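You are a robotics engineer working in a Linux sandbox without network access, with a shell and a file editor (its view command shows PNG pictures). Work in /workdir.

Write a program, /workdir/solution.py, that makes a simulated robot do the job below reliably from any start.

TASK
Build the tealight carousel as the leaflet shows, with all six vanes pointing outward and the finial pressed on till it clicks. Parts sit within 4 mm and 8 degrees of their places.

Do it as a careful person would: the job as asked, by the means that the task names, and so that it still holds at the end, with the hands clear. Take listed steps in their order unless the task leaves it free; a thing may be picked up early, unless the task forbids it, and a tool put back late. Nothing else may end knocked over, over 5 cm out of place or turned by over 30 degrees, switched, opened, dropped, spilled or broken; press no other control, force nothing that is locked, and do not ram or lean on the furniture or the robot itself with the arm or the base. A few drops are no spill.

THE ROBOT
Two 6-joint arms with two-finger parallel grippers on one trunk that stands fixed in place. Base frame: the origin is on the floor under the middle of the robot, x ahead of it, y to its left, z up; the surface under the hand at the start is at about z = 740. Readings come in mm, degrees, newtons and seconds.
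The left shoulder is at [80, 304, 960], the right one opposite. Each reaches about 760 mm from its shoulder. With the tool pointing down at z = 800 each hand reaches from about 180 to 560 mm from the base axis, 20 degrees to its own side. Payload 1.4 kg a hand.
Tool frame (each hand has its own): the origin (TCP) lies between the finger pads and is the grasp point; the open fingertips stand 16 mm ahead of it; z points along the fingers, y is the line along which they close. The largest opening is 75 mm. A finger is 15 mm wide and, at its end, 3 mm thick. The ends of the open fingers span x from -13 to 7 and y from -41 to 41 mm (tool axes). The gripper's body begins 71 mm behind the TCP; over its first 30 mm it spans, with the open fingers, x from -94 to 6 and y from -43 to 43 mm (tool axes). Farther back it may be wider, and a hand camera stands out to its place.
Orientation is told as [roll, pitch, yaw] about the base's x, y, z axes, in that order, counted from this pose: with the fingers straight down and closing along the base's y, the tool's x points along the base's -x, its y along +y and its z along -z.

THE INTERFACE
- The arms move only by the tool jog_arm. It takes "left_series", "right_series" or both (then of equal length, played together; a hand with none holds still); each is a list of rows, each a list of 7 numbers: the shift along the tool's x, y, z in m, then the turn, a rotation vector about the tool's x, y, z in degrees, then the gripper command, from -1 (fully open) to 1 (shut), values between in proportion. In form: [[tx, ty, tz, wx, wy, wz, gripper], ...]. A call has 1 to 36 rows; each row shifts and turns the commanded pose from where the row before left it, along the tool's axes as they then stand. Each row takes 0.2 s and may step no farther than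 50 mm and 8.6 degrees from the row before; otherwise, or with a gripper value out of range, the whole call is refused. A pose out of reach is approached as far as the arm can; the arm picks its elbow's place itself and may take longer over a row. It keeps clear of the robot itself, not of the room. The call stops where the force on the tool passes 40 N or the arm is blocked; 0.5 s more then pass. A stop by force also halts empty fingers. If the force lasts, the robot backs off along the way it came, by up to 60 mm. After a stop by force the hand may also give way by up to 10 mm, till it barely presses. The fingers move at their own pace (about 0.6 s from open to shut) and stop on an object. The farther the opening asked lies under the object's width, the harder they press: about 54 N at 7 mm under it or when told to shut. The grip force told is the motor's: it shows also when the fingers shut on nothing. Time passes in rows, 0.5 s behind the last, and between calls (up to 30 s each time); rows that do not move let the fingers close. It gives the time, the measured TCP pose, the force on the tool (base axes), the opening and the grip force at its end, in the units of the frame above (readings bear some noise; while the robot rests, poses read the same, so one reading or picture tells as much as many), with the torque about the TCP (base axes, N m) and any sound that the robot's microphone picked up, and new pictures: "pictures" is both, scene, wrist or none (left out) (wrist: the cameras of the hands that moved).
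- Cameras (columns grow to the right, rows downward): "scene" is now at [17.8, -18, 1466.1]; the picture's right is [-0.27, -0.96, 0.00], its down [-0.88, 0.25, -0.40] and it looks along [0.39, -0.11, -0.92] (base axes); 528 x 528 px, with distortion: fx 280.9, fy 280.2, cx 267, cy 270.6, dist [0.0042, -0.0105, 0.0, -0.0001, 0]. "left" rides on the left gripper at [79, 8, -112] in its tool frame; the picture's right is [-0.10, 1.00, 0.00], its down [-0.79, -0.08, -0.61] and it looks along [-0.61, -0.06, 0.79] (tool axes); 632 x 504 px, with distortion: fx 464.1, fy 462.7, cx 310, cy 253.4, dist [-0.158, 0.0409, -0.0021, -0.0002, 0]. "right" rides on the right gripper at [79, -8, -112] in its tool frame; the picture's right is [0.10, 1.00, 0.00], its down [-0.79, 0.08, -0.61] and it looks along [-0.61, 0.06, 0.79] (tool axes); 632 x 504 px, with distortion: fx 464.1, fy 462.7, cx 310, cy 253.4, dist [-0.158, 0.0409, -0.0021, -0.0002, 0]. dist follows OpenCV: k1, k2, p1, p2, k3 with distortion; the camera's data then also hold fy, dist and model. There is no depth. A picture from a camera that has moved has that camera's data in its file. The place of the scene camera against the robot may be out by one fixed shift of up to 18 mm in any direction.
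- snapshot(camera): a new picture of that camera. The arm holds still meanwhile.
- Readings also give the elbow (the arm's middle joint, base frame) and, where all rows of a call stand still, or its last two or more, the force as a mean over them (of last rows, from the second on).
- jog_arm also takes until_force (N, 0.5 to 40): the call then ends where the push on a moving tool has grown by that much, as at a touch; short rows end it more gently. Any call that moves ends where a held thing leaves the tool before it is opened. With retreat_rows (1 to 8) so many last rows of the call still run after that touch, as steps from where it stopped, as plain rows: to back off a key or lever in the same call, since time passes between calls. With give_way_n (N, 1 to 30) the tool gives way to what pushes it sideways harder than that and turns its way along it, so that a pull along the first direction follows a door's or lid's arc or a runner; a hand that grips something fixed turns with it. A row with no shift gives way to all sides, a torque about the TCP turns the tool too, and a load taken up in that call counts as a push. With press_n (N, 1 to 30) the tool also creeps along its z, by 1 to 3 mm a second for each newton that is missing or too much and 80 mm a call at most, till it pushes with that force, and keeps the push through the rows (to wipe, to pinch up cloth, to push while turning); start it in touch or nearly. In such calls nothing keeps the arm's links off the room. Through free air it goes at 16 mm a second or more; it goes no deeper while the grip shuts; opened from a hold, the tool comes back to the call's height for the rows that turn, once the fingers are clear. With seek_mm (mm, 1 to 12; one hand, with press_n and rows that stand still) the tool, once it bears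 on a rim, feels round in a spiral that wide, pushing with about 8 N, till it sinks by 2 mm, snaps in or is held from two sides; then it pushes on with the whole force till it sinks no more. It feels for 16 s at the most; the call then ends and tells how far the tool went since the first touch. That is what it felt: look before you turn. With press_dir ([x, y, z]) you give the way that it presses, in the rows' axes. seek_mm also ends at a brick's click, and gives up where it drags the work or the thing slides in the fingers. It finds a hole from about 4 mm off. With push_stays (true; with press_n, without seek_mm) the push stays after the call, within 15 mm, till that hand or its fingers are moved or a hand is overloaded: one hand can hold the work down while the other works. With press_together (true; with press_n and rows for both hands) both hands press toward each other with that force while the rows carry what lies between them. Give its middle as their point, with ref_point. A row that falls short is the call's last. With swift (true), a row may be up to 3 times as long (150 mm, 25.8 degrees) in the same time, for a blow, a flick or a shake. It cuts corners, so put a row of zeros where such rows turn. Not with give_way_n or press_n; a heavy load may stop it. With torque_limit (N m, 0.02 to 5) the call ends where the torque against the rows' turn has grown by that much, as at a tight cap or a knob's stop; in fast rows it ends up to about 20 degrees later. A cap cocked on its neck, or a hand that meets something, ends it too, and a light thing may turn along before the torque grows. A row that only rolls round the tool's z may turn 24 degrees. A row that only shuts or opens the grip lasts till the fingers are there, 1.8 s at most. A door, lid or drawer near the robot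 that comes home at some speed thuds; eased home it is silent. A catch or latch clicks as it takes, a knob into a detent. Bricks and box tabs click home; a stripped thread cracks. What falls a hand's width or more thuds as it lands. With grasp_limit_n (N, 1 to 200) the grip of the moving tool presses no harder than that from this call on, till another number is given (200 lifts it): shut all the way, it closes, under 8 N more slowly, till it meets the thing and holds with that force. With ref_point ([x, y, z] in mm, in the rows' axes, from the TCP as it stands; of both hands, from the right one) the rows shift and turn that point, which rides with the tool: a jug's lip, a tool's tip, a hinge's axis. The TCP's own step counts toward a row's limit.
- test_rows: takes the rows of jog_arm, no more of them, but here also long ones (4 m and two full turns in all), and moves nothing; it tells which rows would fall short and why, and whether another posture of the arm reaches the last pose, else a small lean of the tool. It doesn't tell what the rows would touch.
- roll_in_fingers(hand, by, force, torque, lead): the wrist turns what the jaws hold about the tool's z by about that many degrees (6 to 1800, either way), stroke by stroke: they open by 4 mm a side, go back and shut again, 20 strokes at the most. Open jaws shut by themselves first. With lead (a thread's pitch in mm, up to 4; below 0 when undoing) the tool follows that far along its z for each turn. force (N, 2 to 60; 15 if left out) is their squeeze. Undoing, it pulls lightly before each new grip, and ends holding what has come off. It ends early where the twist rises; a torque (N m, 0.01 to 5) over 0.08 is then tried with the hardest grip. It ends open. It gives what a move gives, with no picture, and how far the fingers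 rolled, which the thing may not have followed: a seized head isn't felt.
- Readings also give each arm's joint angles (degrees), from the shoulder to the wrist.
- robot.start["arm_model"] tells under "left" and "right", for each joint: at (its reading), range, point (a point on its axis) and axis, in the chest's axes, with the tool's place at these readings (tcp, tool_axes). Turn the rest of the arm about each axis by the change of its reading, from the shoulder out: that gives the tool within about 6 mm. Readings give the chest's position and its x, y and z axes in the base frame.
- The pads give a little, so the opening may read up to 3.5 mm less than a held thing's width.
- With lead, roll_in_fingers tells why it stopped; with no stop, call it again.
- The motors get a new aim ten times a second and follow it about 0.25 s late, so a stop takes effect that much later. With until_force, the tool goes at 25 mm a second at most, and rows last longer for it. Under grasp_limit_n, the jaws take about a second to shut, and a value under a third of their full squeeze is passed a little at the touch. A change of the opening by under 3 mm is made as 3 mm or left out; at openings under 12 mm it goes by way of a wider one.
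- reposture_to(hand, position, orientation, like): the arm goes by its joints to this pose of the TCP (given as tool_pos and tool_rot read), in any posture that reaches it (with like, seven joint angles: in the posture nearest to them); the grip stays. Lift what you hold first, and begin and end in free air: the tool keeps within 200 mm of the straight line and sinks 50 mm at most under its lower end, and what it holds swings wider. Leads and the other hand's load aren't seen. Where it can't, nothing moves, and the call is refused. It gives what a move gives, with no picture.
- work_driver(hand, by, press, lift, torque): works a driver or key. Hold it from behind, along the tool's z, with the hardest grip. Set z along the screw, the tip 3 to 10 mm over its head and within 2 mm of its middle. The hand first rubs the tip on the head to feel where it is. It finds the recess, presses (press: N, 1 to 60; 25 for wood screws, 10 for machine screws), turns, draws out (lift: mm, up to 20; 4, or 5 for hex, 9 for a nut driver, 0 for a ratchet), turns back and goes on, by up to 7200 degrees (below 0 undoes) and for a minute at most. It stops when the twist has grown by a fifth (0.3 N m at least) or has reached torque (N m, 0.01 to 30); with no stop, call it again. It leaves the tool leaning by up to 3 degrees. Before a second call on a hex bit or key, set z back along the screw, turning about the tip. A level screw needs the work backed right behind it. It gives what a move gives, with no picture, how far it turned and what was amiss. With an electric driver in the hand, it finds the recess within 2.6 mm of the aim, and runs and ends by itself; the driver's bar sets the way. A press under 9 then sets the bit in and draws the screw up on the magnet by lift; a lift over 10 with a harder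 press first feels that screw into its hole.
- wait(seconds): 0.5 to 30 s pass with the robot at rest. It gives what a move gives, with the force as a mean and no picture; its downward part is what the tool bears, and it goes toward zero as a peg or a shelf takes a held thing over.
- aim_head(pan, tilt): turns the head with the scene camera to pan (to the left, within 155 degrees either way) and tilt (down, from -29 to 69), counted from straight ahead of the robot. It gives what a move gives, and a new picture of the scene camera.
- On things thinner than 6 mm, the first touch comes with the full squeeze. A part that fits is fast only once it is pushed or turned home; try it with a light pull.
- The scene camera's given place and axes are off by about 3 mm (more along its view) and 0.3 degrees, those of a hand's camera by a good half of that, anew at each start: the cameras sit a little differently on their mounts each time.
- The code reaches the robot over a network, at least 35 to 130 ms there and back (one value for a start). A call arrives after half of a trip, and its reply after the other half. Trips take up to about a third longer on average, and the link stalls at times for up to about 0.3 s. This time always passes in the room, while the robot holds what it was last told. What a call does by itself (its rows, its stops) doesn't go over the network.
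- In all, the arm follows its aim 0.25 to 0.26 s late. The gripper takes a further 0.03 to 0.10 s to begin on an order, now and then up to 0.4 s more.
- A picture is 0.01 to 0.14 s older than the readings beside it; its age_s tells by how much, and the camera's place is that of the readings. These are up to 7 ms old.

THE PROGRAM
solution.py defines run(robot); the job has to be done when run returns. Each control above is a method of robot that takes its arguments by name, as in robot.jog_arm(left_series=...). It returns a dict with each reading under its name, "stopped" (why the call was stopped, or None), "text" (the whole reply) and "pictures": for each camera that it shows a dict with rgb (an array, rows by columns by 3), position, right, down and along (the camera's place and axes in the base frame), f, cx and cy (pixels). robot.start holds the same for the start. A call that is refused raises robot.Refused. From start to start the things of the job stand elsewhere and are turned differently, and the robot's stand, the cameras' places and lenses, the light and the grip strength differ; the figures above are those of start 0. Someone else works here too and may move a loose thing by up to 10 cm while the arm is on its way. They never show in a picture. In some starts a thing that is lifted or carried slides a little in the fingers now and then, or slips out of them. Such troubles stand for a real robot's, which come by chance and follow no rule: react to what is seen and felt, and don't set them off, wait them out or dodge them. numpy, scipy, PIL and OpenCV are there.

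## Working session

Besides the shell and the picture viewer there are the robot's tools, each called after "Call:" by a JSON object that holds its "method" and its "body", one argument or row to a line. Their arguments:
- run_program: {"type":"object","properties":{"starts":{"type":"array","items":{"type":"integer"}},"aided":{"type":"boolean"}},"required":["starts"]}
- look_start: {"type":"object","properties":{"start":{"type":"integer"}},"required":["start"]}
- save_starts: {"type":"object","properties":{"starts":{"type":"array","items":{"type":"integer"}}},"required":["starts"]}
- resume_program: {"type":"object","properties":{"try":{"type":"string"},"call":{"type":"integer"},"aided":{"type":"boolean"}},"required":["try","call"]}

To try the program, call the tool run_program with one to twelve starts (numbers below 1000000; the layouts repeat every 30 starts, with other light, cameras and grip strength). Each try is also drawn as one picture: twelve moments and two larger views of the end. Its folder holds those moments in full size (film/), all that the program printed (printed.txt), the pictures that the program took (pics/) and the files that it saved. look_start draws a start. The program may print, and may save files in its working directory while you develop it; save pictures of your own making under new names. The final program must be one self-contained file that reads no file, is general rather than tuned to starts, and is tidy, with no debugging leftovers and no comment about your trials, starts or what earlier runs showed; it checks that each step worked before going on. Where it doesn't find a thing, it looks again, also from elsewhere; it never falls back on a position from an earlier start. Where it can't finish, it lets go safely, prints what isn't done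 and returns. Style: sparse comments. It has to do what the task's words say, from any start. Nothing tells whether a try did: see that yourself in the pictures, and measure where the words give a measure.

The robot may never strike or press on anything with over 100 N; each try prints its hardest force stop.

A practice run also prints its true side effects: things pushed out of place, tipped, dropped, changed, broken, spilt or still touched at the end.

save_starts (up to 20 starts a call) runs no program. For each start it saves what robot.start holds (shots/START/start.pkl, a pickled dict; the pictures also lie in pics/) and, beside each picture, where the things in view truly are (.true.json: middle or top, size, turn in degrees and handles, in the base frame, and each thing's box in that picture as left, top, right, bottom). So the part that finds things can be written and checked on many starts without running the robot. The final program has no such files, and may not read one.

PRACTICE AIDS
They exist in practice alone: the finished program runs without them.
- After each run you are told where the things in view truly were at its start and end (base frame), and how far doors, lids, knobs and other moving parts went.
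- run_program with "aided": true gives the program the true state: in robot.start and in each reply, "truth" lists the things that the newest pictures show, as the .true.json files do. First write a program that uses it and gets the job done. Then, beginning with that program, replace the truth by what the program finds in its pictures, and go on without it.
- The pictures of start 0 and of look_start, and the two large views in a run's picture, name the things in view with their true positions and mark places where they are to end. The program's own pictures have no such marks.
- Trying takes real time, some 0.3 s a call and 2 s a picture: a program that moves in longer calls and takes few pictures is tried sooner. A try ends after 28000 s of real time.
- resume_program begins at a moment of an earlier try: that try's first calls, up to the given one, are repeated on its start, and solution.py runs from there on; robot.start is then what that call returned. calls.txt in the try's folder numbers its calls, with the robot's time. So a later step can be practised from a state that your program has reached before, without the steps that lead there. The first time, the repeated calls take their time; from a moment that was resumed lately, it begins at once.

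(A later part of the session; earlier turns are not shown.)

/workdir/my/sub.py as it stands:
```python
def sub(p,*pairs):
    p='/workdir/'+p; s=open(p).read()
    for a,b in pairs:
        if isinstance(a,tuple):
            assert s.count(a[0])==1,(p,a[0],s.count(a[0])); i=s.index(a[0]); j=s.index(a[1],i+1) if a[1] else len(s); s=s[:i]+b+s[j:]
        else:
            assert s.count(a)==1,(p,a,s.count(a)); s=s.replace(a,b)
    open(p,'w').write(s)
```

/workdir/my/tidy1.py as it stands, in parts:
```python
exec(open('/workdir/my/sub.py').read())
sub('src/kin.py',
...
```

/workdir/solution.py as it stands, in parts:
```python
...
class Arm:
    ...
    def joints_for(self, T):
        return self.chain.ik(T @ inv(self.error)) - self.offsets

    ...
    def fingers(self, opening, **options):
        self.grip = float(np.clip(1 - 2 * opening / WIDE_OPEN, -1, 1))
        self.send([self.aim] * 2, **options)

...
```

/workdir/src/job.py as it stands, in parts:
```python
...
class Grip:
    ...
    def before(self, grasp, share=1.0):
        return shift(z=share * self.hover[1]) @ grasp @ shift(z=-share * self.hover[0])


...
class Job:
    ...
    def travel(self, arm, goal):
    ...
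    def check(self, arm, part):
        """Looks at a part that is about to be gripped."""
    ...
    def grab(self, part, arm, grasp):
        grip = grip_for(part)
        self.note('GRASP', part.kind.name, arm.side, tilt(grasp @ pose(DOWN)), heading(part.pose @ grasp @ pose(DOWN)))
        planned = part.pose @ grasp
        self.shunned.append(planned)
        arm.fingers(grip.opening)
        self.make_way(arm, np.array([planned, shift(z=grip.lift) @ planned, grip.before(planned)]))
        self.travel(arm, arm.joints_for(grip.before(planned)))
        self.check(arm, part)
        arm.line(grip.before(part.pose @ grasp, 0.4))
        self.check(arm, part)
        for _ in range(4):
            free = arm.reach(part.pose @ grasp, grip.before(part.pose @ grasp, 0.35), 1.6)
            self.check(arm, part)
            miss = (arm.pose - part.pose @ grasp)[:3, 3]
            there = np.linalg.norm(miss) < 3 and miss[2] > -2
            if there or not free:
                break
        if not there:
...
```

```bash
cd /workdir && cat src/kin.py src/paths.py
```

```text
"""Builds the tealight carousel: finds the parts with the hand cameras, then fits them together by sight and touch."""
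import contextlib
import itertools
import math
from functools import cached_property

import cv2
import numpy as np
from scipy.sparse.csgraph import dijkstra
from scipy.spatial import ConvexHull, cKDTree
from scipy.spatial.distance import cdist
from scipy.spatial.transform import Rotation

DOWN = np.diag([-1.0, 1.0, -1.0])


def unit(v):
    v = np.asarray(v, float)
    return v / max(np.linalg.norm(v), 1e-12)


def rot(vec):
    return cv2.Rodrigues(np.asarray(vec, float))[0]


def rotvec(R):
    return Rotation.from_matrix(R).as_rotvec()


def rx(deg):
    return rot([math.radians(deg), 0, 0])


def ry(deg):
    return rot([0, math.radians(deg), 0])


def rz(deg):
    return rot([0, 0, math.radians(deg)])


def pose(R=None, p=(0, 0, 0)):
    T = np.eye(4)
    if R is not None:
        T[:3, :3] = R
    T[:3, 3] = p
    return T


def shift(x=0.0, y=0.0, z=0.0):
    return pose(None, (x, y, z))


def spin(deg):
    return pose(rz(deg))


def inv(T):
    return pose(T[:3, :3].T, -T[:3, :3].T @ T[:3, 3])


def apply(T, pts):
    return np.asarray(pts, float) @ T[:3, :3].T + T[:3, 3]


def twist(T):
    return np.r_[T[:3, 3], rotvec(T[:3, :3])]


def nudged(T, delta):
    return T @ pose(rot(delta[3:]), delta[:3])


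def heading(T):
    return math.degrees(math.atan2(T[1, 0] - T[0, 1], T[0, 0] + T[1, 1]))


def tilt(T):
    return math.degrees(math.acos(np.clip(T[2, 2], -1, 1)))


def wrap(deg, period=360):
    return (deg + period / 2) % period - period / 2


def pointing(yaw, lean, p=(0, 0, 0)):
    """A tool pose with the fingers leaning forward from straight down, towards the given heading."""
    return pose(rz(yaw) @ ry(-lean) @ DOWN, p)


def trunk_gap(points):
    """The distance to the robot's deck and to the mast behind it."""
    x, y, z = np.moveaxis(points, -1, 0)
    return np.linalg.norm(np.maximum([[x - 152, z - 835], [x, np.abs(y) - 60]], 0), axis=1).min(0)


def read_pose(reply, side):
    roll, pitch, yaw = reply[side + "_tool_rot"]
    return pose(rz(yaw) @ ry(pitch) @ rx(roll) @ DOWN, reply[side + "_tool_pos"])


class Chain:
    """Kinematics of one arm in the base frame, for many postures at once; degrees, signed as on the right arm."""

    JOINTS = [0, 1, 3, 4, 5, 6]

    def __init__(self, start, side):
        model = start["arm_model"][side]
        at = np.array(model["at"], float)[self.JOINTS]
        points = np.array(model["point"], float)[self.JOINTS] + start["chest position"]
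        self.low, self.high = np.array(model["range"], float)[self.JOINTS].T
        self.low[0], self.high[0] = -100, 100
        self.home = read_pose(start, side)
        self.foot = points[0]
        roll_axis = unit(model["axis"][6])
        wrist = points[5] + roll_axis * ((points[4] - points[5]) @ roll_axis)
        tool_axes = np.array(model["tool_axes"], float)
        self.wrist = (wrist - start["chest position"] - model["tcp"]) @ tool_axes.T * [1, 0, 1]
        flat = (np.vstack([points[:4], wrist]) - self.foot) @ rz(at[0] * model["axis"][0][2])
        # The links as complex numbers (out + i up) in the arm's plane, with all joints at zero.
        self.links = np.diff(flat[:, 0] + 1j * flat[:, 2]) * np.exp(1j * np.radians(np.cumsum(np.r_[0, at[1:4]])))

    def frames(self, q):
        """Tool poses, and the places of shoulder, elbow and both wrist joints."""
        q = np.atleast_2d(q)
        pitch = np.cumsum(np.c_[np.zeros(len(q)), q[:, 1:4]], axis=1)
        flat = np.cumsum(self.links * np.exp(-1j * np.radians(pitch)), axis=1)
        swing = np.radians(q[:, :1])
        points = self.foot + np.stack([flat.real * np.cos(swing), flat.real * np.sin(swing), flat.imag], -1)
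        hand = Rotation.from_euler("YXZ", np.c_[pitch[:, 3] - 180, 90 - q[:, 4], -q[:, 5]], degrees=True)
        T = np.tile(np.eye(4), (len(q), 1, 1))
        T[:, :3, :3] = (Rotation.from_rotvec(swing * [0, 0, 1]) * hand).as_matrix() @ DOWN
        T[:, :3, 3] = points[:, 3] - T[:, :3, :3] @ self.wrist
        return T, points

    def fk(self, q):
        T = self.frames(q)[0]
        return T[0] if np.ndim(q) == 1 else T

    def ik(self, goal):
        T = np.reshape(goal, (-1, 4, 4))
        wrist = T[:, :3, :3] @ self.wrist + T[:, :3, 3] - self.foot
        swing = np.arctan2(wrist[:, 1], wrist[:, 0])
        hand = Rotation.from_rotvec(-swing[:, None] * [0, 0, 1]) * Rotation.from_matrix(T[:, :3, :3] @ DOWN)
        pitch, yaw, roll = hand.as_euler("YXZ").T
        offset, upper, lower, last = self.links
        span = np.hypot(wrist[:, 0], wrist[:, 1]) + 1j * wrist[:, 2] - offset + last * np.exp(-1j * pitch)
        bend = (np.abs(span) ** 2 - abs(upper) ** 2 - abs(lower) ** 2) / (2 * abs(upper * lower))
        elbow = np.arccos(np.clip(bend, -1, 1)) + np.angle(lower / upper)
        shoulder = np.angle((upper + lower * np.exp(-1j * elbow)) / span)
        q = np.degrees(np.c_[swing, shoulder, elbow, pitch + np.pi - shoulder - elbow, np.pi / 2 - yaw, -roll])
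        return q[0] if np.ndim(goal) == 2 else q

    def margin(self, q):
        """Degrees left to the nearest joint stop; a stretched elbow counts as one."""
        low, high = self.low + [0, 0, 34, 0, 20, 0], self.high - [0, 0, 8, 0, 20, 0]
        return np.minimum(q - low, high - q).min(-1)
TRAVEL_GAPS = np.array([30, 18, 14])  # to the parts, the room and the other arm


class Room:
    """The free space of one arm among the parts, the bench and the other arm."""

    def __init__(self, bench, arm, ignore=(), alone=False, ahead=()):
        """Ahead are postures that the other arm is about to take."""
        self.arm, self.bench = arm, bench
        solids = bench.solids(but=(arm.held, *ignore)) + [(part.pose, part.holder) for part in ignore if part.holder]
        skins = [apply(T, shape.skin) for T, shape in solids]
        self.tree = cKDTree(np.vstack(skins + [np.zeros(3)]), leafsize=32, balanced_tree=False)
        centres, radii = arm.partner.balls(np.array([arm.partner.q, *ahead]))
        self.others = None if alone else (centres.reshape(-1, 3), np.tile(radii, len(centres)))

    def gaps(self, q, opening=None, load=None):
        """For each posture, the least gaps to the parts, to the room and to the other arm."""
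        centres, radii = self.arm.balls(q, opening, load)
        other = np.full(len(centres), np.inf) if self.others is None else self.apart(centres, radii)
        shoulder, centres, radii = centres[:, :1], centres[:, 5:], radii[5:]
        parts = self.tree.query(centres, distance_upper_bound=85)[0] - radii
        room = np.minimum(self.bench.headroom(centres), np.linalg.norm(centres - shoulder, axis=2) - 62) - radii
        return np.c_[parts.min(1), np.minimum(room.min(1), self.arm.camera_gap(q)), other]

    def clearance(self, q, opening=None, load=None):
        return self.gaps(q, opening, load).min(1)

    def apart(self, centres, radii):
        """The gap to the other arm, beyond the berth that the robot itself insists on."""
        gaps = (cdist(centres.reshape(-1, 3), self.others[0]) - 1.15 * self.others[1]).min(1)
        return (gaps.reshape(len(centres), -1) - 1.15 * radii).min(1) - self.arm.berth - self.arm.partner.berth

    def route(self, goal):
        """A path of postures to the goal that keeps clear of everything, or None."""
        arm, load = self.arm, self.arm.load()
        ends = np.array([arm.q, goal])
        spare = self.gaps(ends, load=load)
        if spare[1].min() < 0:
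            return None

        def free(q):
            away = cdist(q * LEVER, ends * LEVER)
            needed = (spare - 2 + away[..., None] * [0.22, 0.1, 0.1] / spread).min(1)
            return (self.gaps(q, load=load) >= np.minimum(needed, TRAVEL_GAPS)).all(1)

        def between(a, b):
            q = np.linspace(a, b, int(np.linalg.norm((b - a) * LEVER) / 14) + 3)
            return free(q[1::4]).all() and free(q).all()

        random = np.random.default_rng(0)
        for spread in (1, 2, 3):
            if between(*ends):
                return [goal]
            nodes = arm.chain.fk(ends[0] + np.clip(random.uniform(-0.4, 1.4, (500, 1)), 0, 1) * (ends[1] - ends[0]))
            shifts = (random.normal(0, 35, (500, 3)) + [0, 0, 50]) * spread * random.uniform(0.2, 1.3, (500, 1))
            turns = Rotation.from_rotvec(random.normal(0, 0.08 * spread, (500, 3))).as_matrix()
            nodes[:, :3, 3] += shifts
            nodes[:, :3, :3] = turns @ nodes[:, :3, :3]
            ways_out = [shift(z=up) @ T @ shift(z=-back)
                        for T in arm.chain.fk(ends) for up in (0, 50, 110) for back in (20, 60)]
            nodes = arm.chain.ik(np.concatenate([ways_out, nodes]))
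            nodes = nodes[arm.chain.margin(nodes) > 3]
            nodes = np.vstack([ends, nodes[free(nodes)][:70]])
            costs = cdist(nodes * LEVER, nodes * LEVER) + 60
            costs[0, 1] = costs[1, 0] = 0
            known = set()
            for _ in range(250):
                before = dijkstra(costs, indices=1, return_predecessors=True)[1]
                if before[0] < 0:
                    break
                path = [0]
                while path[-1] != 1:
                    path.append(before[path[-1]])
                for a, b in zip(path, path[1:]):
                    if (a, b) not in known and not between(nodes[a], nodes[b]):
                        costs[a, b] = costs[b, a] = 0
                        break
                    known.add((a, b))
                else:
                    return nodes[path[1:]]
        return None

    def viewpoint(self, points, beside=None, distances=(220, 270, 340, 420), best_dip=28):
        """A posture from which the camera sees the points and the base, from another side than an eye beside it."""
        arm, focus = self.arm, points.mean(0)
        poses, costs = [], []
        for bearing, dip in itertools.product(range(-180, 180, 10), (12, 20, 28, 36, 46, 58)):
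            sight = rz(bearing) @ ry(dip) @ [1, 0, 0]
            apart = 1 if beside is None else np.linalg.norm(np.cross(sight, unit(focus - beside)))
            for distance, above in itertools.product(distances, (-5, 4, 14)):
                hand = pointing(bearing, 52 - dip + above)
                hand[:3, 3] = focus - distance * sight - apply(hand, arm.mount[:3, 3])
                poses.append(hand)
                costs.append(distance / 10 + 70 * (1 - apart) + abs(dip - best_dip) * best_dip / 112)
        poses = np.array(poses)
        q, cameras = arm.joints_for(poses), poses @ arm.mount
        costs = np.array(costs) - 0.4 * np.minimum(arm.chain.margin(q), 15) + 0.05 * np.abs(q[:, 5])
        for wanted, weight in (points, 80), (apply(self.bench.base.pose, BASE.sparse[::20]), 20):
            x, y, z = np.moveaxis((wanted - cameras[:, None, :3, 3]) @ cameras[:, :3, :3], -1, 0)
            costs += weight * np.mean((np.abs(x) > 0.66 * z) | (np.abs(y + 0.1 * z) > 0.44 * z), axis=1)
        order = [k for k in np.argsort(costs) if arm.chain.margin(q[k]) > 4][:240]
        best, least = None, np.inf
        for k in np.array(order, int)[(self.gaps(q[order], WIDE_OPEN) > TRAVEL_GAPS + 5).all(1)] if order else []:
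            if costs[k] < least:
                cost = costs[k] + 60 * np.mean(self.bench.hidden(arm, poses[k], points))
                if cost < least:
                    best, least = q[k], cost
        return best
```

```bash
cd /workdir && cat my/stop.py my/full.py my/b.sh; cat my/harness.py | head -120; ls runs/050_start140 | head -40; grep -n "TROUBLE\|STEP\|GRASP\|PHANTOM\|text " runs/050_start140/out.txt | cut -c1-170 | head -60
```

```text
STOP_AT = None
RESUME = {}
def run(robot):
    t0 = time.time(); s = int(os.getcwd().split('start')[-1].split('_')[0])
    if s in RESUME: job = STATE['job'] = resumed(robot, *RESUME[s])
    else: job = STATE['job'] = Job(Counted(robot))
    try: job.build()
    except KeyboardInterrupt: pass
    except Trouble as t:
        print('FAILED', STATE.get('step'), t); log('FAILED', STATE.get('step'), t)
    job.finish()
    print('undone', job.undone(), job.robot.n, f't {job.robot.t:.0f} real {time.time() - t0:.0f} cpu {time.process_time():.0f}')
#!/bin/bash
cd /workdir; my/build.sh src/kin.py src/vision.py src/shapes.py src/arm.py src/bench.py src/paths.py src/job.py "$@"
import pickle, os, time, sys
np.set_printoptions(precision=2, suppress=True, linewidth=200)
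cv2.setNumThreads(1)
OUT = open('out.txt', 'w', buffering=1)
def log(*a):
    print(*[np.round(x, 2) if isinstance(x, (float, np.floating)) else x for x in a], file=OUT)
class Counted:
    def __init__(self, robot, n=0):
        self._r, self.n, self.start, self.truth, self.t = robot, n, robot.start, None, 0
        self.Refused = robot.Refused
    def __getattr__(self, name):
        f = getattr(self._r, name)
        def call(**k):
            r = f(**k); self.n += 1
            if r.get('truth'): self.truth = {**(self.truth or {}), **{t['name']: t for t in r['truth']}}; self.fresh = [t['name'] for t in r['truth']]
            if r.get('stopped'): log('  STOPPED', self.n, r['stopped'])
            if name != 'snapshot':
                self.t = r.get('time', self.t)
                extra = [l for l in r['text'].split('\n') if not l.startswith(('time:', 'left_', 'right_', 'chest ', 'head pan')) and l.strip() and 'joints allow' not in l]
                if extra: log('  text', self.n, ' | '.join(extra)[:400])
            return r
        return call
def deg6(t): return t * [1, 1, 1, 57.3, 57.3, 57.3]
def overlay(fit, view):
    pic = view[0]; im = cv2.resize(pic.rgb[:, :, ::-1], None, fx=1.5, fy=1.5, interpolation=cv2.INTER_CUBIC)
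    for n in fit.shapes:
        p = fit.samples(view, n)
        if not len(p): continue
        uv, nr, _ = fit.imaged(view, n, p); off, w = pic.find_edges(uv, nr, p[:, 6:], 1.5)
        for (u, v), o, ww in zip(uv, off, w):
            cv2.circle(im, (int(((u + 0.5) * 1.5 - 0.5) * 16), int(((v + 0.5) * 1.5 - 0.5) * 16)), 8, (0, 255, 0) if abs(o) < 0.8 and ww > 0.25 else (255, 0, 255), -1, cv2.LINE_AA, 4)
    return im[::-1, ::-1]
STATE = {}
ALL = KINDS + [TURNTABLE.holder, POST.holder, VANE.holder, BEAM.holder]
def state_of(job):
    b = job.bench; names = {k: i for i, k in enumerate(ALL)}
    ref = lambda p: None if p is None else p.side if isinstance(p, Arm) else b.parts.index(p)
    arms = [{**{k: v for k, v in vars(a).items() if k not in ('robot', 'chain', 'held', 'reply', 'partner')}, 'chain': vars(a.chain), 'held': ref(a.held)} for a in job.arms]
    parts = [{**{k: v for k, v in vars(p).items() if k not in ('shape',)}, 'kind': names[p.kind], 'holder': p.holder is not None, 'parent': ref(p.parent)} for p in b.parts]
    fixtures = []
    return dict(arms=arms, parts=parts, fixtures=fixtures, bench={k: [names[x] for x in v] if k == 'dropped' else v for k, v in vars(b).items() if k not in ('arms', 'parts', 'fixtures')}, n=getattr(job.robot, 'n', 0), spots=job.spots)
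def job_from(st, robot=None):
    job = Job.__new__(Job); job.robot = robot; job.arms = []; job.spots = st.get('spots', []); job.doubted = None; job.unseen = []; job.shunned = []; job.attempt = job.offers = 0; job.random = np.random.default_rng(0)
    for d in st['arms']:
        a = Arm.__new__(Arm); a.way = np.ones(6); a.berth = 19.0; a.offsets = np.zeros(6); vars(a).update(d); a.chain = Chain.__new__(Chain); vars(a.chain).update(d['chain']); a.robot = robot; job.arms.append(a)
    job.arms[0].partner, job.arms[1].partner = job.arms[::-1]
    b = job.bench = Bench(job.arms); vars(b).update(st['bench']); b.dropped = {ALL[k] for k in st['bench'].get('dropped', ())}; b.axes = st['bench'].get('frame', b.axes) if 'axes' not in st['bench'] else b.axes
    job.spots = [s if np.ndim(s) == 2 else shift(*s, b.height) for s in job.spots]
    b.parts = [Part.__new__(Part) for _ in st['parts']]
    deref = lambda r: None if r is None else job.arms[r == 'right'] if isinstance(r, str) else b.parts[r]
    for p, d in zip(b.parts, st['parts']):
        vars(p).update({'fallen': False, 'home': d['rest'][:3, 3], **d}); p.kind = ALL[d['kind']]; p.shape = p.kind.shape; p.holder = p.kind.holder.shape if d['holder'] else None; p.parent = deref(d['parent'])
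    for a in job.arms: a.held = deref(a.held)
    b.parts += [Part(KINDS[i].holder, shift(*T[:3, 3]) @ spin(heading(T))) for T, i in st['fixtures']]
    return job
def checkpoint(job, tag=''):
    pickle.dump(state_of(job), open(f'state_{job.robot.n}.pkl', 'wb'))
def resumed(robot, run, n):
    return job_from(pickle.load(open(f'/workdir/runs/{run}/state_{n}.pkl', 'rb')), Counted(robot, n))
_look = Bench.look
def traced_look(self, arms, unsure=(), focus=(), pictures=None, **k):
    job = STATE['job']; t0 = time.process_time()
    pictures = pictures or {arm: arm.picture() for arm in arms}
    before = {a: a.pose for a in arms}; held = {a.held: a.held.local for a in self.arms if a.held}
    st = state_of(job); st['unsure'] = [self.parts.index(p) for p in unsure]
    st['focus'] = [self.parts.index(p) for p in focus]
    st['pictures'] = {a.side: {**{k: v for k, v in vars(p).items() if k not in ('soft', 'gradients', 'paints', 'rgb')}, 'png': cv2.imencode('.png', p.rgb)[1]} for a, p in pictures.items()}
    n = job.robot.n
    if STATE.get('keep', True): pickle.dump(st, open(f'look_{n}.pkl', 'wb'))
    fit = _look(self, arms, unsure, focus, pictures, **k)
    text = ''
    for i, (_, a, _) in enumerate(fit.views):
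        h, c = np.sum([(0, 0)] + [s for (j, p), s in fit.scores.items() if j == i and not p.held], axis=0)
        d = deg6(twist(inv(before[a]) @ a.pose)); text += f' {a.side[0]} {h}/{c} d={np.linalg.norm(d[:3]):.1f}mm,{np.linalg.norm(d[3:]):.1f}°'
    for p, l in held.items(): text += f' held {fit.match(p)[0]:.2f}/{fit.match(p)[1]} {deg6(twist(l @ inv(p.local))).round(1)}'
    bad = [f'{p.kind.name}{self.parts.index(p)}:{fit.match(p)[0]:.2f}/{fit.match(p)[1]}' for p in self.parts if fit.match(p)[1] > 25 and fit.match(p)[0] < 0.6]
    log(f'  look {n}{text}', *bad, f'{time.process_time() - t0:.1f}s')
    return fit
Bench.look = traced_look
Arm.note = lambda self, *a: log('     ', *a)
def job_note(self, *a):
    if a[0] == 'STEP':
        STATE['step'] = a[1]; log(*a, self.robot.n, f'cpu {time.process_time():.0f}')
        if a[1] == globals().get('STOP_AT'): raise KeyboardInterrupt
        return
    log('' if a[0] in ('GRASP', 'END', 'TROUBLE', 'STEER', 'AGAIN', 'VERIFY', 'RAKE') else '   ', *a, f'[{self.robot.n} t={self.robot.t:.0f}]' if a[0] in ('GRASP', 'END', 'TROUBLE') else '')
    if a[0] in ('END', 'TROUBLE'): checkpoint(self)
    if a[0] in ('TROUBLE', 'AGAIN', 'VERIFY', 'RAKE'): print(a[0], self.robot.n, *a[1:])
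Job.note = job_note
Bench.note = lambda self, p, *a: log('      found' if a[0] > 0.55 and a[1] > 12 and a[2] > 0.4 and min(a[3:]) > 0.55 else '      reject', p.kind.name, p.pose[:2, 3].round(0), round(heading(p.pose)), np.round(a, 2)) if a[0] > 0.5 else None
def truth_map(job, truth):
    t = [t for t in truth if t['name'] == 'carousel base'][0]
    M = pose(rz(wrap(t['yaw'] + 90, 180)), t['centre'][:2] + [749]); b = job.bench; b.height = 749.0
    L = [(BASE, 0, 0, 0)] + [(TEALIGHT, x, y, 0) for x in (-140, -68) for y in (165, 237)] + [(POST, -135, y, 0) for y in (310, 370)]
    L += [(TURNTABLE, 20, 330, 0), (HUB, 50, 195, 40), (FINIAL, 120, 270, 0), (BEAM, 125, -260, 0)] + [(VANE, x, y, 0) for x in (-150, -25) for y in (-180, -260, -340)]
    b.parts = [Part(k, M @ shift(x, y) @ spin(a) @ k.standing) for k, x, y, a in L]; b.measure_area()
def aided_start(robot):
    job = STATE['job'] = Job(Counted(robot))
    s = int(os.getcwd().split('start')[-1]) % 30
    import json, glob
    truth_map(job, [t for f in glob.glob(f'/workdir/shots/{s}/pics/*.true.json') for t in json.load(open(f))['things']])
    for a, y in zip(job.arms, (-35, 0)):
        a.follow([a.joints_for(pointing(y, 0, np.r_[(a.chain.foot + rz(y) @ [235, 0, 0])[:2], 1010]))]); job.bench.look([a])
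    return job
def offset_of(part, seat):
    T = inv(seat.pose) @ part.pose
    return f'off {T[:3, 3].round(2)} tilt {(T[:2, 2] * 57.3).round(2)} yaw {heading(T):.1f}'
def at_look(robot, run, n):
    job = STATE['job'] = job_from(pickle.load(open(f'/workdir/runs/{run}/look_{n}.pkl', 'rb')), Counted(robot, n))
    return job

def truly(robot, names=('top beam', 'spoked hub', 'tree turntable')):
    T = getattr(robot, 'truth', None) or {}
    return ' '.join(f"{n.split()[-1][:4]} {np.array(T[n]['centre'][:2])} {T[n]['yaw']}" for n in names if n in T and n in robot.fresh)
calls.txt
film
film.png
look_10.pkl
look_101.pkl
look_104.pkl
look_108.pkl
look_112.pkl
look_114.pkl
look_119.pkl
look_12.pkl
look_122.pkl
look_126.pkl
look_130.pkl
look_133.pkl
look_136.pkl
look_14.pkl
look_140.pkl
look_143.pkl
look_145.pkl
look_149.pkl
look_152.pkl
look_158.pkl
look_163.pkl
look_166.pkl
look_17.pkl
look_171.pkl
look_174.pkl
look_178.pkl
look_181.pkl
look_186.pkl
look_189.pkl
look_19.pkl
look_192.pkl
look_196.pkl
look_2.pkl
look_201.pkl
look_203.pkl
look_206.pkl
look_211.pkl
35:PHANTOM vane
36:STEP tealight 14 cpu 15
37: GRASP tealight right 10.0 48.87 [14 t=33]
47:  text 26 heard: thud | stopped in row 8 (right hand): the held thing left the tool; the commanded pose is now the measured one
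48: TROUBLE the right arm was stopped: stopped in row 8 (right hand): the held thing left the tool; the commanded pose is now the measured one [26 t=66]
51: GRASP tealight right 10.0 52.01 [31 t=76]
61:  text 44 stopped in row 8 (right hand): the held thing left the tool; the commanded pose is now the measured one
62: TROUBLE the right arm was stopped: stopped in row 8 (right hand): the held thing left the tool; the commanded pose is now the measured one [44 t=112]
65: GRASP tealight right 10.0 49.98 [48 t=119]
87:STEP tealight 77 cpu 41
88: GRASP tealight right 10.0 48.9 [77 t=188]
111:STEP tealight 108 cpu 58
112: GRASP tealight right 10.0 58.94 [108 t=266]
136:STEP tealight 140 cpu 70
137: GRASP tealight left 15.0 -61.61 [140 t=347]
184:STEP turntable 196 cpu 101
185: GRASP turntable right 40.0 49.37 [196 t=494]
214:STEP post 235 cpu 109
215: GRASP post right 20.0 58.89 [235 t=598]
236:STEP post 264 cpu 122
237: GRASP post right 30.0 70.19 [264 t=671]
258:STEP beam 293 cpu 131
259: GRASP beam right 10.0 -89.82 [293 t=737]
304:STEP hub 348 cpu 150
305: GRASP hub right 25.0 19.97 [348 t=858]
314:  text 361 stopped in row 7 (right hand): the held thing left the tool; the commanded pose is now the measured one
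315: TROUBLE the right arm was stopped: stopped in row 7 (right hand): the held thing left the tool; the commanded pose is now the measured one [361 t=897]
319: GRASP hub right 25.0 31.72 [367 t=918]
320: TROUBLE the right arm finds no way [368 t=921]
321: GRASP hub right 25.0 1.72 [368 t=921]
322: TROUBLE the right arm finds no way [369 t=933]
323: GRASP hub right 25.0 -18.28 [369 t=933]
324: TROUBLE the right arm finds no way [370 t=947]
325: GRASP hub right 25.0 101.76 [370 t=947]
358:STEP vanes 411 cpu 215
359: GRASP vane right 25.0 -0.26 [411 t=1067]
387: GRASP vane right 25.0 0.24 [448 t=1146]
425: GRASP vane right 25.0 0.1 [494 t=1240]
451: GRASP vane right 0.0 0.22 [528 t=1315]
477: GRASP vane right 20.0 0.25 [561 t=1397]
505: GRASP vane right 0.0 0.17 [599 t=1495]
506:  text 601 right hand out of reach, approached as far as the arm can: row 29 (row 29: the arm would meet the robot's body; short by 7.0 mm and 1.0 degrees)
507: TROUBLE the right arm was stopped: out of reach [601 t=1507]
508: GRASP vane right 0.0 0.17 [601 t=1507]
509:  text 603 right hand out of reach, approached as far as the arm can: row 1 (row 1: the arm would meet the robot's body; short by 7.0 mm and 1.0 degrees)
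510: TROUBLE the right arm was stopped: out of reach [603 t=1509]
511: GRASP vane right 0.0 0.17 [603 t=1509]
512:  text 605 right hand out of reach, approached as far as the arm can: row 1 (row 1: the arm would meet the robot's body; short by 4.0 mm and 1.0 degrees)
513: TROUBLE the right arm was stopped: out of reach [605 t=1510]
514: GRASP vane right 0.0 0.17 [605 t=1510]
515:  text 607 right hand out of reach, approached as far as the arm can: row 1 (row 1: the arm would meet the robot's body; short by 6.0 mm and 1.0 degrees)
516: TROUBLE the right arm was stopped: out of reach [607 t=1512]
517: GRASP vane right 0.0 0.17 [607 t=1512]
518:  text 609 right hand out of reach, approached as far as the arm can: row 1 (row 1: the arm would meet the robot's body; short by 7.0 mm and 1.0 degrees)
519: TROUBLE the right arm was stopped: out of reach [609 t=1514]
520: GRASP vane right 0.0 0.17 [609 t=1514]
521:  text 611 right hand out of reach, approached as far as the arm can: row 1 (row 1: the arm would meet the robot's body; short by 5.0 mm and 1.0 degrees)
522: TROUBLE the right arm was stopped: out of reach [611 t=1516]
523: GRASP vane right 0.0 0.17 [611 t=1516]
524:  text 613 right hand out of reach, approached as far as the arm can: row 1 (row 1: the arm would meet the robot's body; short by 6.0 mm and 1.0 degrees)
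```

```bash
cd /workdir && python3 - <<'E'
exec(open('/workdir/my/sub.py').read())
sub('src/job.py', ("""        self.shunned.append(planned)
        arm.fingers(grip.opening)
""", """        self.shunned.append(planned)
        self.doubted = part
        arm.fingers(grip.opening)
"""), ("""        self.travel(arm, arm.joints_for(grip.before(planned)))
        self.check(arm, part)
""", """        self.travel(arm, arm.joints_for(grip.before(planned)))
        self.doubted = None
        self.check(arm, part)
"""))
E
cat > my/stop.py <<'E'
STOP_AT = None
RESUME = {140: ('050_start140', 599)}
E
ls runs/050_start140/state_599.pkl; my/b.sh my/harness.py my/stop.py my/full.py; wc -l solution.py; sed -n 595,603p runs/050_start140/calls.txt | cut -c1-150
```

```text
runs/050_start140/state_599.pkl
2492 solution.py
595 1489.1 s snapshot
596 1491.8 s jog_arm
597 1495.0 s jog_arm
598 1495.0 s snapshot
599 1495.1 s snapshot
600 1497.9 s jog_arm
601 1506.9 s jog_arm
602 1507.9 s jog_arm
603 1508.7 s jog_arm
```

```bash
cd /workdir && cat src/bench.py
```

```text
DEPTH_DOUBT = 1.5  # mm by which a hand's own camera misjudges how far away its load is


class Part:
    """A part on the bench, in a hand or in its seat: its pose is kept against whatever carries it."""

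    def __init__(self, kind, T, fallen=False):
        self.kind, self.shape = kind, kind.shape
        self.holder = kind.holder.shape if kind.holder and not fallen else None
        self.attach(None, T, fallen)

    def attach(self, parent, local, fallen=False):
        self.parent, self.home, self.fallen = parent, local[:3, 3], fallen
        self.local = self.rest = local

    @property
    def pose(self):
        return self.local if self.parent is None else self.parent.pose @ self.local

    @property
    def seated(self):
        return isinstance(self.parent, Part)

    @property
    def held(self):
        return isinstance(self.parent, Arm)

    @property
    def loose(self):
        return self.parent is None and self.kind.slack is not None

    @property
    def depth(self):
        return 1 + self.parent.depth if self.seated else 0

    @property
    def wobbly(self):
        """Whether the part stands in the frame, which leans as a whole at the least touch."""
        return self.seated and self.kind is not TEALIGHT

    @property
    def askew(self):
        """Whether a seated part sits high or aslant."""
        return self.local[2, 3] - self.home[2] > 2.3 or tilt(self.local) > 6.5

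    @property
    def leeway(self):
        """How far a touched part may have got from its place, in mm and degrees; in a hand, z is plumb."""
        if self.held:
            return 0.5, 0.6, 4, 1.8, 6, 3.5
        if self.fallen:
            return 8, 8, 8, 7, 7, 10
        return self.kind.slack if self.seated else (7, 7, 0.6, 1.5, 1.5, 10)

    @property
    def play(self):
        """How far it may be from its place otherwise."""
        if self.held:
            return 0.2, 0.15, 0.5, 0.4, 0.9, 0.4
        if self.seated:
            return np.maximum(0.2 * np.array(self.kind.slack), 0.25)
        return (1.5,) * 6 if self.fallen else (1.5, 1.5, 0.4, self.kind.sway, self.kind.sway, 1.5)

    def guesses(self):
        """Other poses, against its carrier, that the part may have taken."""
        if self.held:
            slid = [shift(*-drop * self.parent.pose[2, :3]) @ self.local for drop in (7, 14, 21)]
            return slid + [pose(ry(angle)) @ self.local for angle in (-12, 12, -24, 24)]
        if self.seated and self.kind in (TURNTABLE, HUB):
            angles = range(20, 181 if self.kind is HUB else 61, 20)
            return [self.local @ spin(way * angle) for angle in angles for way in (1, -1)]
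        return [self.local @ shift(z=height) for height in (5, 10)] if self.seated else []

    def moved(self, local, aside):
        """Takes a measured pose, and expects it next time as far as the part is free to move; a hand's own camera,
        without a view from aside, can't tell how far away its load is."""
        free = self.held | (np.array(self.leeway) >= 2)
        if aside or not self.held or np.abs(twist(inv(self.rest) @ local) * [1, 1, 1, 60, 60, 60]).max() > 2:
            self.rest = nudged(self.rest, free * twist(inv(self.rest) @ local))
        self.local = local


class Bench:
    """What is known of the parts and the hands, kept up to date from the hand cameras."""

    def __init__(self, arms):
        self.arms = arms
        self.parts, self.sightings = [], []
        self.height, self.lost_at, self.dropped = 745.0, None, set()
        self.axes, self.extent = np.eye(4), np.array([(0, -900, 0), (900, 900, 0)])

    def all(self, kind):
        return [part for part in self.parts if part.kind is kind]

    @property
    def base(self):
        return self.all(BASE)[0]

    @property
    def facing(self):
        """The heading of the base's side that points away from the robot."""
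        return wrap(heading(self.base.pose), 180)

    def frame_parts(self):
        return [part for part in self.parts if part.seated and part.kind in FRAME]

    def missing(self):
        return [kind for kind in KINDS if len(self.all(kind)) < kind.count]

    def part_from_holder(self, part):
        """Makes a part's holder a thing of its own, which stays where it is."""
        if part.holder:
            part.holder = None
            self.parts.append(Part(part.kind.holder, shift(*part.pose[:3, 3]) @ spin(heading(part.pose))))

    def lose(self, part):
        self.lost_at = part.pose[:3, 3]
        self.parts.remove(part)
        if part.fallen or not part.loose:
            self.dropped.add(part.kind)
        if part.held:
            part.parent.held = None

    def solids(self, but=()):
        parts = [part for part in self.parts if part not in but]
        return [(part.pose, shape) for part in parts for shape in (part.shape, part.holder) if shape]

    def hidden(self, arm, hand, points):
        """Which points are out of sight from one arm's camera with the hand at this pose."""
        other, eye = arm.partner, apply(hand, arm.mount[:3, 3])
        hands = [(hand, hand_shape(WIDE_OPEN, arm.side)), (other.pose, hand_shape(other.opening, other.side))]
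        bodies = self.solids() + hands
        return np.any([shape.hides(apply(inv(T), eye), apply(inv(T), points)) for T, shape in bodies], axis=0)

    def headroom(self, points):
        """The gap to the bench and the robot's trunk; beside the parts counts as cluttered, behind them as walled."""
        x, y, _ = np.moveaxis(apply(inv(self.axes), points), -1, 0)
        low, high = self.extent
        aside = np.maximum(low[1] - y, y - high[1])
        above = points[..., 2] - self.height
        return np.min([above, np.maximum(70 - aside, above - 120), high[0] + 65 - x, trunk_gap(points) - 6], axis=0)

    def measure_area(self):
        self.axes = spin(self.facing)
        points = np.vstack([apply(inv(self.axes) @ part.pose, part.kind.sparse) for part in self.parts])
        self.extent = points.min(0), points.max(0)

    def regauge(self, arm):
        """Notes where a hand has found itself, then shifts and turns the map to suit all such readings."""
        self.sightings.append((arm.read, arm.pose))
        read, seen = np.array(self.sightings).transpose(1, 0, 2, 3)
        a, b = ((T[:, :3, 3] - T[:, :3, 3].mean(0)) @ [1, 1j, 0] for T in (read, seen))
        turns = np.radians([heading(r @ inv(s)) for r, s in self.sightings])
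        R = rz(np.angle(np.sum(a * b.conj() + 130 ** 2 * np.exp(1j * turns)), deg=True))
        G = pose(R, read[:, :3, 3].mean(0) - R @ seen[:, :3, 3].mean(0))
        self.sightings = [(r, G @ s) for r, s in self.sightings]
        self.height += G[2, 3]
        for part in self.parts:
            part.local, part.rest = G @ part.local, G @ part.rest
        for other in self.arms:
            if other.seen_at is not None:
                other.settle(G @ other.pose)

    def model(self, pictures, spreads, astray=()):
        fit = Fit()
        for arm in self.arms:
            doubt = (7, 7, 7, 2.5, 2.5, 2.5) if arm in astray else arm.doubt()
            fit.add(arm, arm.pose, spread=doubt if arm in pictures else None)
            fit.block(arm, hand_shape(arm.opening, arm.side), 1.0 if arm in pictures else 6.0)
        for arm, picture in pictures.items():
            fit.view(picture, arm, arm.mount)
        for part in sorted(self.parts, key=lambda part: part.depth):
            spread = spreads.get(part, part.play)
            fit.add(part, part.pose, part.shape, spread, part.parent, part.rest)
            if part.held:
                fit.ties.pop()
                x, _, z = -part.parent.pose[2, :3]
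                pinch = pose(ry(math.degrees(math.atan2(x, z))), (0, 0, 8))
                slide = DEPTH_DOUBT * (len(pictures) > 1) * unit(apply(inv(pinch), part.parent.mount[:3, 3]))
                fit.tie(part.parent, part, inv(part.rest) @ pinch, spread, pinch, slide)
            if part.holder:
                fit.block(part, part.holder, -0.1)
        for beam in (part for part in self.all(BEAM) if part.seated):
            for rod in (part for part in self.all(POST) + self.all(TURNTABLE) if part.seated):
                hole = inv(beam.pose) @ rod.pose @ shift(z=BEAM_HEIGHT)
                hole[:3, 3] = 0, POST_SPAN * round(hole[1, 3] / POST_SPAN), 0
                fit.tie(rod, beam, hole, (0.5, 0.5, 1, 90, 90, 90), shift(z=BEAM_HEIGHT))
        return fit

    def look(self, arms, unsure=(), focus=(), pictures=None):
        """Locates hands and parts in fresh pictures; the unsure parts may have moved, those in focus must be found."""
        pictures = pictures or {arm: arm.picture() for arm in arms}
        wanted = [part for part in self.parts if part.held or part in focus or part in unsure]
        fits = [self.locate(pictures, unsure)]
        amiss = [part for part in wanted if self.missed(fits[0], part, 0.72)]
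        astray = self.astray(fits[0])
        if amiss or astray:
            unsure = [*unsure, *amiss, *self.frame_parts()]
            fits.append(self.locate(pictures, unsure, astray))
            if len(pictures) > 1:
                fits.append(self.locate(pictures, unsure, astray, late=[arm for arm in pictures if arm.held]))
            fits.append(self.relocate(max(fits, key=Fit.merit), pictures, unsure))
        merits = [fit.merit() for fit in fits]
        merits[0] += 5 + 0.02 * abs(merits[0])
        fit = fits[np.argmax(merits)]
        least = 0.6 if len(pictures) > 1 else 0.72
        for arm in self.arms:
            if arm.held and (self.missed(fit, arm.held, least) or arm in self.astray(fit, 0.5)):
                fit = self.guess(fit, pictures, arm.held, unsure)
        self.absorb(fit)
        capped = self.all(POST) if any(beam.seated for beam in self.all(BEAM)) else []
        for part in sorted(wanted, key=lambda part: -part.depth):
            if not part.held and part not in capped and self.missed(fit, part, 0.6):
                fit = self.absorb(self.guess(fit, pictures, part))
        return fit

    def relocate(self, fit, pictures, unsure):
        """Starts afresh from where a fit has left the hands that are still astray, as long as that helps."""
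        errors = {arm: (arm.offsets, arm.error) for arm in pictures}
        while self.astray(fit, 0.75):
            for arm in pictures:
                arm.settle(fit.poses[arm])
            other = self.locate(pictures, unsure, self.astray(fit, 0.75))
            if other.merit() < fit.merit() + 10:
                break
            fit = other
        for arm, error in errors.items():
            arm.offsets, arm.error = error
        return fit

    def guess(self, fit, pictures, part, unsure=()):
        """Tries other poses for a part that a fit has missed, and returns the best fit."""
        best = part.local
        for local in part.guesses():
            self.repose(part, local)
            other = self.locate(pictures, [part, *unsure])
            gain, noise = other.merit() - fit.merit(), 8 + 0.03 * abs(fit.merit())
            clearer = other.merit(part) > fit.merit(part) + 6 + 0.05 * fit.match(part)[1]
            if other.match(part)[0] > 0.45 and gain > (-noise if clearer else noise):
                fit, best = other, local
        self.repose(part, best)
        return fit

    def repose(self, part, local):
        """Changes a part's pose; only the hub takes its riders along."""
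        change = inv(part.local) @ local
        part.local, part.rest = local, part.rest @ change
        for rider in self.parts:
            if rider.parent is part and part.kind is TURNTABLE:
                rider.local, rider.rest = inv(change) @ rider.local, inv(change) @ rider.rest

    def locate(self, pictures, unsure, astray=(), late=()):
        """Fits the hands to the steady parts, then the other parts; the late hands are placed by their load first."""
        fit = self.model(pictures, {part: part.leeway for part in unsure}, astray)
        frame = self.frame_parts()
        groups = [[part for part in self.parts if part.wobbly]] if any(part in frame for part in unsure) else []
        groups += [[part] for part in self.parts if part.held or (part in unsure and part not in frame)]
        standing = [part for part in self.parts if not part.held]
        known = [part for part in standing if not any(part in group for group in groups)]
        fit.muted = [(view, part) for view in fit.views if view[1] in late for part in standing]
        for view in fit.views:
            if view[1].doubt()[3] > 0.25 or view[1] in astray:
                fit.search(known, [view])
        for group in groups:
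            fit.solve((3, 2.5), known).search(group)
            known = known + group
        if fit.muted:
            fit.solve()
            fit.muted = []
            fit.search(standing, [view for view in fit.views if view[1] in late])
        return fit.solve()

    def absorb(self, fit):
        sighted = [arm for arm in self.arms if self.sighted(fit, arm)]
        for arm in self.arms:
            if arm in sighted or (arm.partner in sighted and arm.held and self.found(fit, arm.held)):
                arm.settle(fit.poses[arm])
                arm.seen_at = arm.q
        found = [part for part in self.parts if self.found(fit, part) and (sighted or part.held)]
        for part in self.parts:
            if part in found or (part in self.frame_parts() and any(other.wobbly for other in found)):
                local = fit.poses[part] if part.parent is None else inv(fit.poses[part.parent]) @ fit.poses[part]
                aside = [hits for (k, name), (hits, _) in fit.scores.items()
                         if name is part and fit.views[k][1] is not part.parent]
                part.moved(local, sum(aside) > 10)
        return fit

    @staticmethod
    def sighting(fit, arm):
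        """The share of the standing parts' edges that an arm's camera has found, and their number."""
        scores = [score for (k, part), score in fit.scores.items() if fit.views[k][1] is arm and not part.held]
        hits, count = np.sum([(0, 0)] + scores, axis=0)
        return hits / max(count, 1), count

    def astray(self, fit, least=0.65):
        """The arms whose pictures disagree with the map."""
        sightings = {arm: self.sighting(fit, arm) for _, arm, _ in fit.views}
        return [arm for arm, (share, count) in sightings.items() if share < least and count > 30]

    def sighted(self, fit, arm):
        share, count = self.sighting(fit, arm)
        return share > 0.55 and share * count > 35

    @staticmethod
    def found(fit, part):
        share, count = fit.match(part)
        return share > 0.55 and count > 12 and fit.firmness(part) > 0.22

    @staticmethod
    def missed(fit, part, least=0.4):
        share, count = fit.match(part)
        return count > 20 and (share < least or fit.firmness(part) < 0.4 * least)

    def discover(self, arm, picture, kinds=KINDS, near=None):
        """Adds the missing parts that a picture shows, anywhere or near a place."""
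        for kind in kinds:
            missing = self.missing()
            if kind not in missing or MISTAKEN_FOR.get(kind) in missing or (kind is not BASE and not self.parts):
                continue
            fallen = kind in self.dropped
            parts = [Part(kind, T, fallen) for rest in (kind.rests if fallen else kind.rests[:1])
                     for T in self.propose(arm, picture, kind.count, *rest) if self.vacant(kind, T)]
            if fallen:
                parts.sort(key=lambda part: -self.trial(arm, picture, part).merit(part))
            for part in parts:
                if kind in self.missing() and self.vacant(kind, part.pose):
                    if near is None or math.dist(near, part.pose[:3, 3]) < 140:
                        self.confirm(arm, picture, part)

    def refind(self, fit):
        """Looks in the same pictures for the loose parts that a fit has missed."""
        for picture, arm, _ in fit.views:
            missed = [part for part in self.parts if part.loose and self.missed(fit, part, 0.3)]
            for part in missed if self.sighted(fit, arm) else []:
                self.part_from_holder(part)
                self.parts.remove(part)
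                self.discover(arm, picture, [part.kind], part.pose[:3, 3])
                if part.kind in self.missing():
                    self.parts.append(part)

    def refind_base(self, arm, picture):
        """Looks for the base as for a new part, and shifts it there with all that stands on it; tells if it could."""
        base, known = self.base, self.parts
        self.parts = [part for part in known if part is not base and not part.seated]
        self.look([arm], pictures={arm: picture})
        self.discover(arm, picture, [BASE])
        found, self.parts = self.all(BASE), known
        if found:
            turn = wrap(heading(found[0].pose) - heading(base.pose), 180)
            base.attach(None, shift(*(found[0].pose - base.pose)[:2, 3]) @ base.pose @ spin(turn))
        return bool(found)

    def vacant(self, kind, T, overlap=0.15):
        pts = apply(T, kind.skin[::1 + len(kind.skin) // 150])
        others = [part for part in self.parts if part.kind is not kind.holder and not part.held]
        shares = (np.mean(part.shape.distances(apply(inv(part.pose), pts)).min(0) < 3) for part in others)
        return self.headroom(pts.mean(0) + [0, 0, 30]) > 0 and all(share <= overlap for share in shares)

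    def open_pixels(self, arm, picture):
        """Where the picture shows neither a hand nor a known part."""
        back = inv(arm.pose @ arm.mount)
        bodies = self.solids() + [(other.pose, hand_shape(other.opening, other.side)) for other in self.arms]
        covered = np.max([picture.silhouette(back @ T, shape) for T, shape in bodies], axis=0)
        covered[int(0.83 * picture.height):] = 1
        return cv2.dilate(covered, np.ones((5, 5), np.uint8)) == 0

    def propose(self, arm, picture, count, rest, period, probes):
        """Poses on the bench at which a part's paints would explain the picture, best first."""
        camera, shares, clear = arm.pose @ arm.mount, picture.paint_shares(), self.open_pixels(arm, picture)
        random = np.random.default_rng(0)
        probes = {paint: [pts + [0, 0, self.height] for pts in pair] for paint, pair in probes.items()}

        def score(places):
            turn = np.exp(1j * places[:, 2:])
            total, seen = 0, 0
            for paint, pair in probes.items():
                for pts, sign in zip(pair, (1, -1)):
                    flat = (pts[:, 0] + 1j * pts[:, 1]) * turn + places[:, :1] + 1j * places[:, 1:2]
                    placed = np.stack([flat.real, flat.imag, pts[:, 2] + 0 * flat.real], -1)
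                    uv, ok = picture.project(apply(inv(camera), placed))
                    u, v = np.int32(uv.round() * ok[..., None]).transpose(2, 0, 1)
                    ok &= clear[v, u]
                    total = total + sign * ((shares[paint][v, u] * ok).sum(1) + (sign < 0) * 2) / (ok.sum(1) + 3)
                    seen = seen + ok.mean(1)
            return total / len(probes) * np.clip(seen / len(probes) / 1.4, 0, 1)

        by_mat = cv2.blur(shares[MAT], (61, 61)) > 0.15
        places = np.zeros((0, 3))
        for paint, (inside, _) in probes.items():
            v, u = np.nonzero((shares[paint] > 0.6) & clear & by_mat)
            if len(u) < 25:
                break
            pick = random.integers(len(u), size=3000)
            rays = picture.rays(np.c_[u[pick], v[pick]]) @ camera[:3, :3].T
            anchors = inside[random.integers(len(inside), size=len(pick))]
            hits = camera[:3, 3] + rays * ((anchors[:, 2] - camera[2, 3]) / np.minimum(rays[:, 2], -0.05))[:, None]
            turns = random.uniform(0, math.radians(period), len(pick))
            flat = hits[:, 0] + 1j * hits[:, 1] - (anchors[:, 0] + 1j * anchors[:, 1]) * np.exp(1j * turns)
            places = np.vstack([places, np.c_[flat.real, flat.imag, turns]])
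        if not len(places):
            return []
        size = max(np.linalg.norm(inside[:, :2], axis=1).max() for inside, _ in probes.values())
        for step in (8, 5, 3, 2, 1, 0):
            scores = score(places)
            order, best = np.argsort(-scores), []
            while len(order) and len(best) < (count + 4) * (4 if step > 4 else 1):
                best.append(order[0])
                apart = places[order] - places[order[0]]
                apart[:, 2] = 0.8 * size * wrap(apart[:, 2], math.radians(period or 1))
                order = order[np.linalg.norm(apart, axis=1) > (12 if step > 4 else 25)]
            leaders, scores = places[best], scores[best]
            jitter = random.normal(size=(1200, 3)) * step * np.array([1, 1, (period > 0) * 1.5 / size])
            places = np.vstack([leaders, leaders[random.integers(len(leaders), size=1200)] + jitter])
        leaders = leaders[scores > 0.3 / len(probes)]
        return [pose(rz(math.degrees(turn)), (x, y, self.height)) @ rest for x, y, turn in leaders]

    def trial(self, arm, picture, part):
        """Fits a proposed part to a picture, along with the known ones."""
        holders = len(self.all(part.kind.holder)) + sum(other.holder is part.holder for other in self.parts)
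        if holders >= part.kind.count:
            part.holder = None
        spread = part.leeway if part.fallen else (8, 8, 0.5 if self.parts else 8, part.kind.sway, part.kind.sway, 7)
        self.parts.append(part)
        fit = self.model({arm: picture}, {part: spread})
        self.parts.pop()
        fit.tie(part, arm, inv(arm.pose) @ part.pose, (9, 9, 9, 9, 9, 9))
        fit.solve((2.5, 2), self.parts).search([part])
        fit.ties.pop()
        return fit.solve((5, 4, 3, 2.5, 2, 1.5))

    def confirm(self, arm, picture, part):
        """Keeps a proposed part if its edges and paints are there."""
        fit = self.trial(arm, picture, part)
        back = inv(fit.camera(fit.views[0])) @ fit.poses[part]
        paint = part.kind.paint
        pixels = picture.silhouette(back, part.shape, paint) > 0
        shown = pixels & self.open_pixels(arm, picture)
        painted = picture.paint_shares()[paint][shown].sum() / max(shown.sum(), 1)
        unhidden = shown.sum() / (pixels.sum() + 1)
        self.note(part, *fit.match(part), fit.firmness(part), painted, unhidden)
        if self.found(fit, part) and fit.firmness(part) > 0.4 and min(painted, unhidden) > 0.55:
            if not self.parts:
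                self.height = part.rest[2, 3] = fit.poses[part][2, 3]
            self.parts.append(part)
            self.absorb(fit)
            if part.fallen:
                self.ground(part, arm.eye)

    def ground(self, part, eye):
        """Brings a part that seems sunk in the bench nearer along the line of sight."""
        sight = eye - part.pose[:3, 3]
        sunk = max(self.height - apply(part.pose, part.kind.skin)[:, 2].min(), 0)
        part.local = part.rest = shift(*sight * sunk / sight[2]) @ part.local

    def note(self, *args):
        pass
```

Call:
{"method": "resume_program", "body": {
  "try": "050_start140",
  "call": 599,
  "aided": true
}}

```text
start 140: the program ran to its end; ended at 1966 s after 194 calls; force stops 0; side effects: none; picture: runs/051_start140/film.png
truly, at the start (base frame, mm): carousel base middle [412.0, -176.0, 763.0], turned -90.0 degrees; tree turntable middle [431.0, 154.0, 871.0], turned -90.0 degrees; tealight middle [271.0, -12.0, 757.0], turned -90.0 degrees; tealight middle [271.0, 60.0, 757.0], turned -90.0 degrees; tealight middle [343.0, -11.0, 757.0], turned -90.0 degrees; tealight middle [343.0, 61.0, 757.0], turned -90.0 degrees; turned post middle [276.0, 133.0, 836.0], turned -90.0 degrees; turned post middle [276.0, 193.0, 836.0], turned -90.0 degrees; top beam middle [537.0, -436.0, 765.0], turned -90.0 degrees; spoked hub middle [461.0, 19.0, 767.0], turned -80.0 degrees; fan vane middle [298.0, -357.0, 769.0], turned 0.0 degrees; fan vane middle [299.0, -437.0, 769.0], turned 0.0 degrees; fan vane middle [299.0, -517.0, 769.0], turned 0.0 degrees; fan vane middle [423.0, -356.0, 769.0], turned 0.0 degrees; fan vane middle [424.0, -436.0, 769.0], turned 0.0 degrees; fan vane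 middle [424.0, -516.0, 769.0], turned 0.0 degrees
truly, at the end (base frame, mm): carousel base middle [412.0, -176.0, 763.0], turned -90.0 degrees; tree turntable middle [411.0, -176.0, 876.0], turned -91.0 degrees; tealight middle [346.0, -233.0, 779.0], turned -138.0 degrees; tealight middle [344.0, -120.0, 779.0], turned -88.0 degrees; tealight middle [477.0, -120.0, 779.0], turned -119.0 degrees; tealight middle [478.0, -233.0, 779.0], turned -136.0 degrees; turned post middle [412.0, -256.0, 841.0], turned -139.0 degrees; turned post middle [411.0, -96.0, 841.0], turned -134.0 degrees; top beam middle [412.0, -176.0, 917.0], turned -90.0 degrees; spoked hub middle [411.0, -177.0, 967.0], turned -150.0 degrees; fan vane middle [474.0, -140.0, 967.0], turned 30.0 degrees; fan vane middle [475.0, -212.0, 967.0], turned -30.0 degrees; fan vane middle [412.0, -249.0, 967.0], turned -90.0 degrees; fan vane middle [411.0, -104.0, 967.0], turned 90.0 degrees; fan vane middle [348.0, -141.0, 967.0], turned 150.0 degrees; fan vane middle [349.0, -214.0, 967.0], turned -150.0 degrees
TROUBLE 601 the right arm was stopped: out of reach
VERIFY 792 [ 0.76  0.27 -0.  ] -0.5573312570944609 -0.9285031151290752 [] [] beam [ 412. -176.] -90.0 hub [ 411. -177.] -150.0 turn [ 411. -176.] -91.0
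undone [] 793 t 1966 real 566 cpu 99
```

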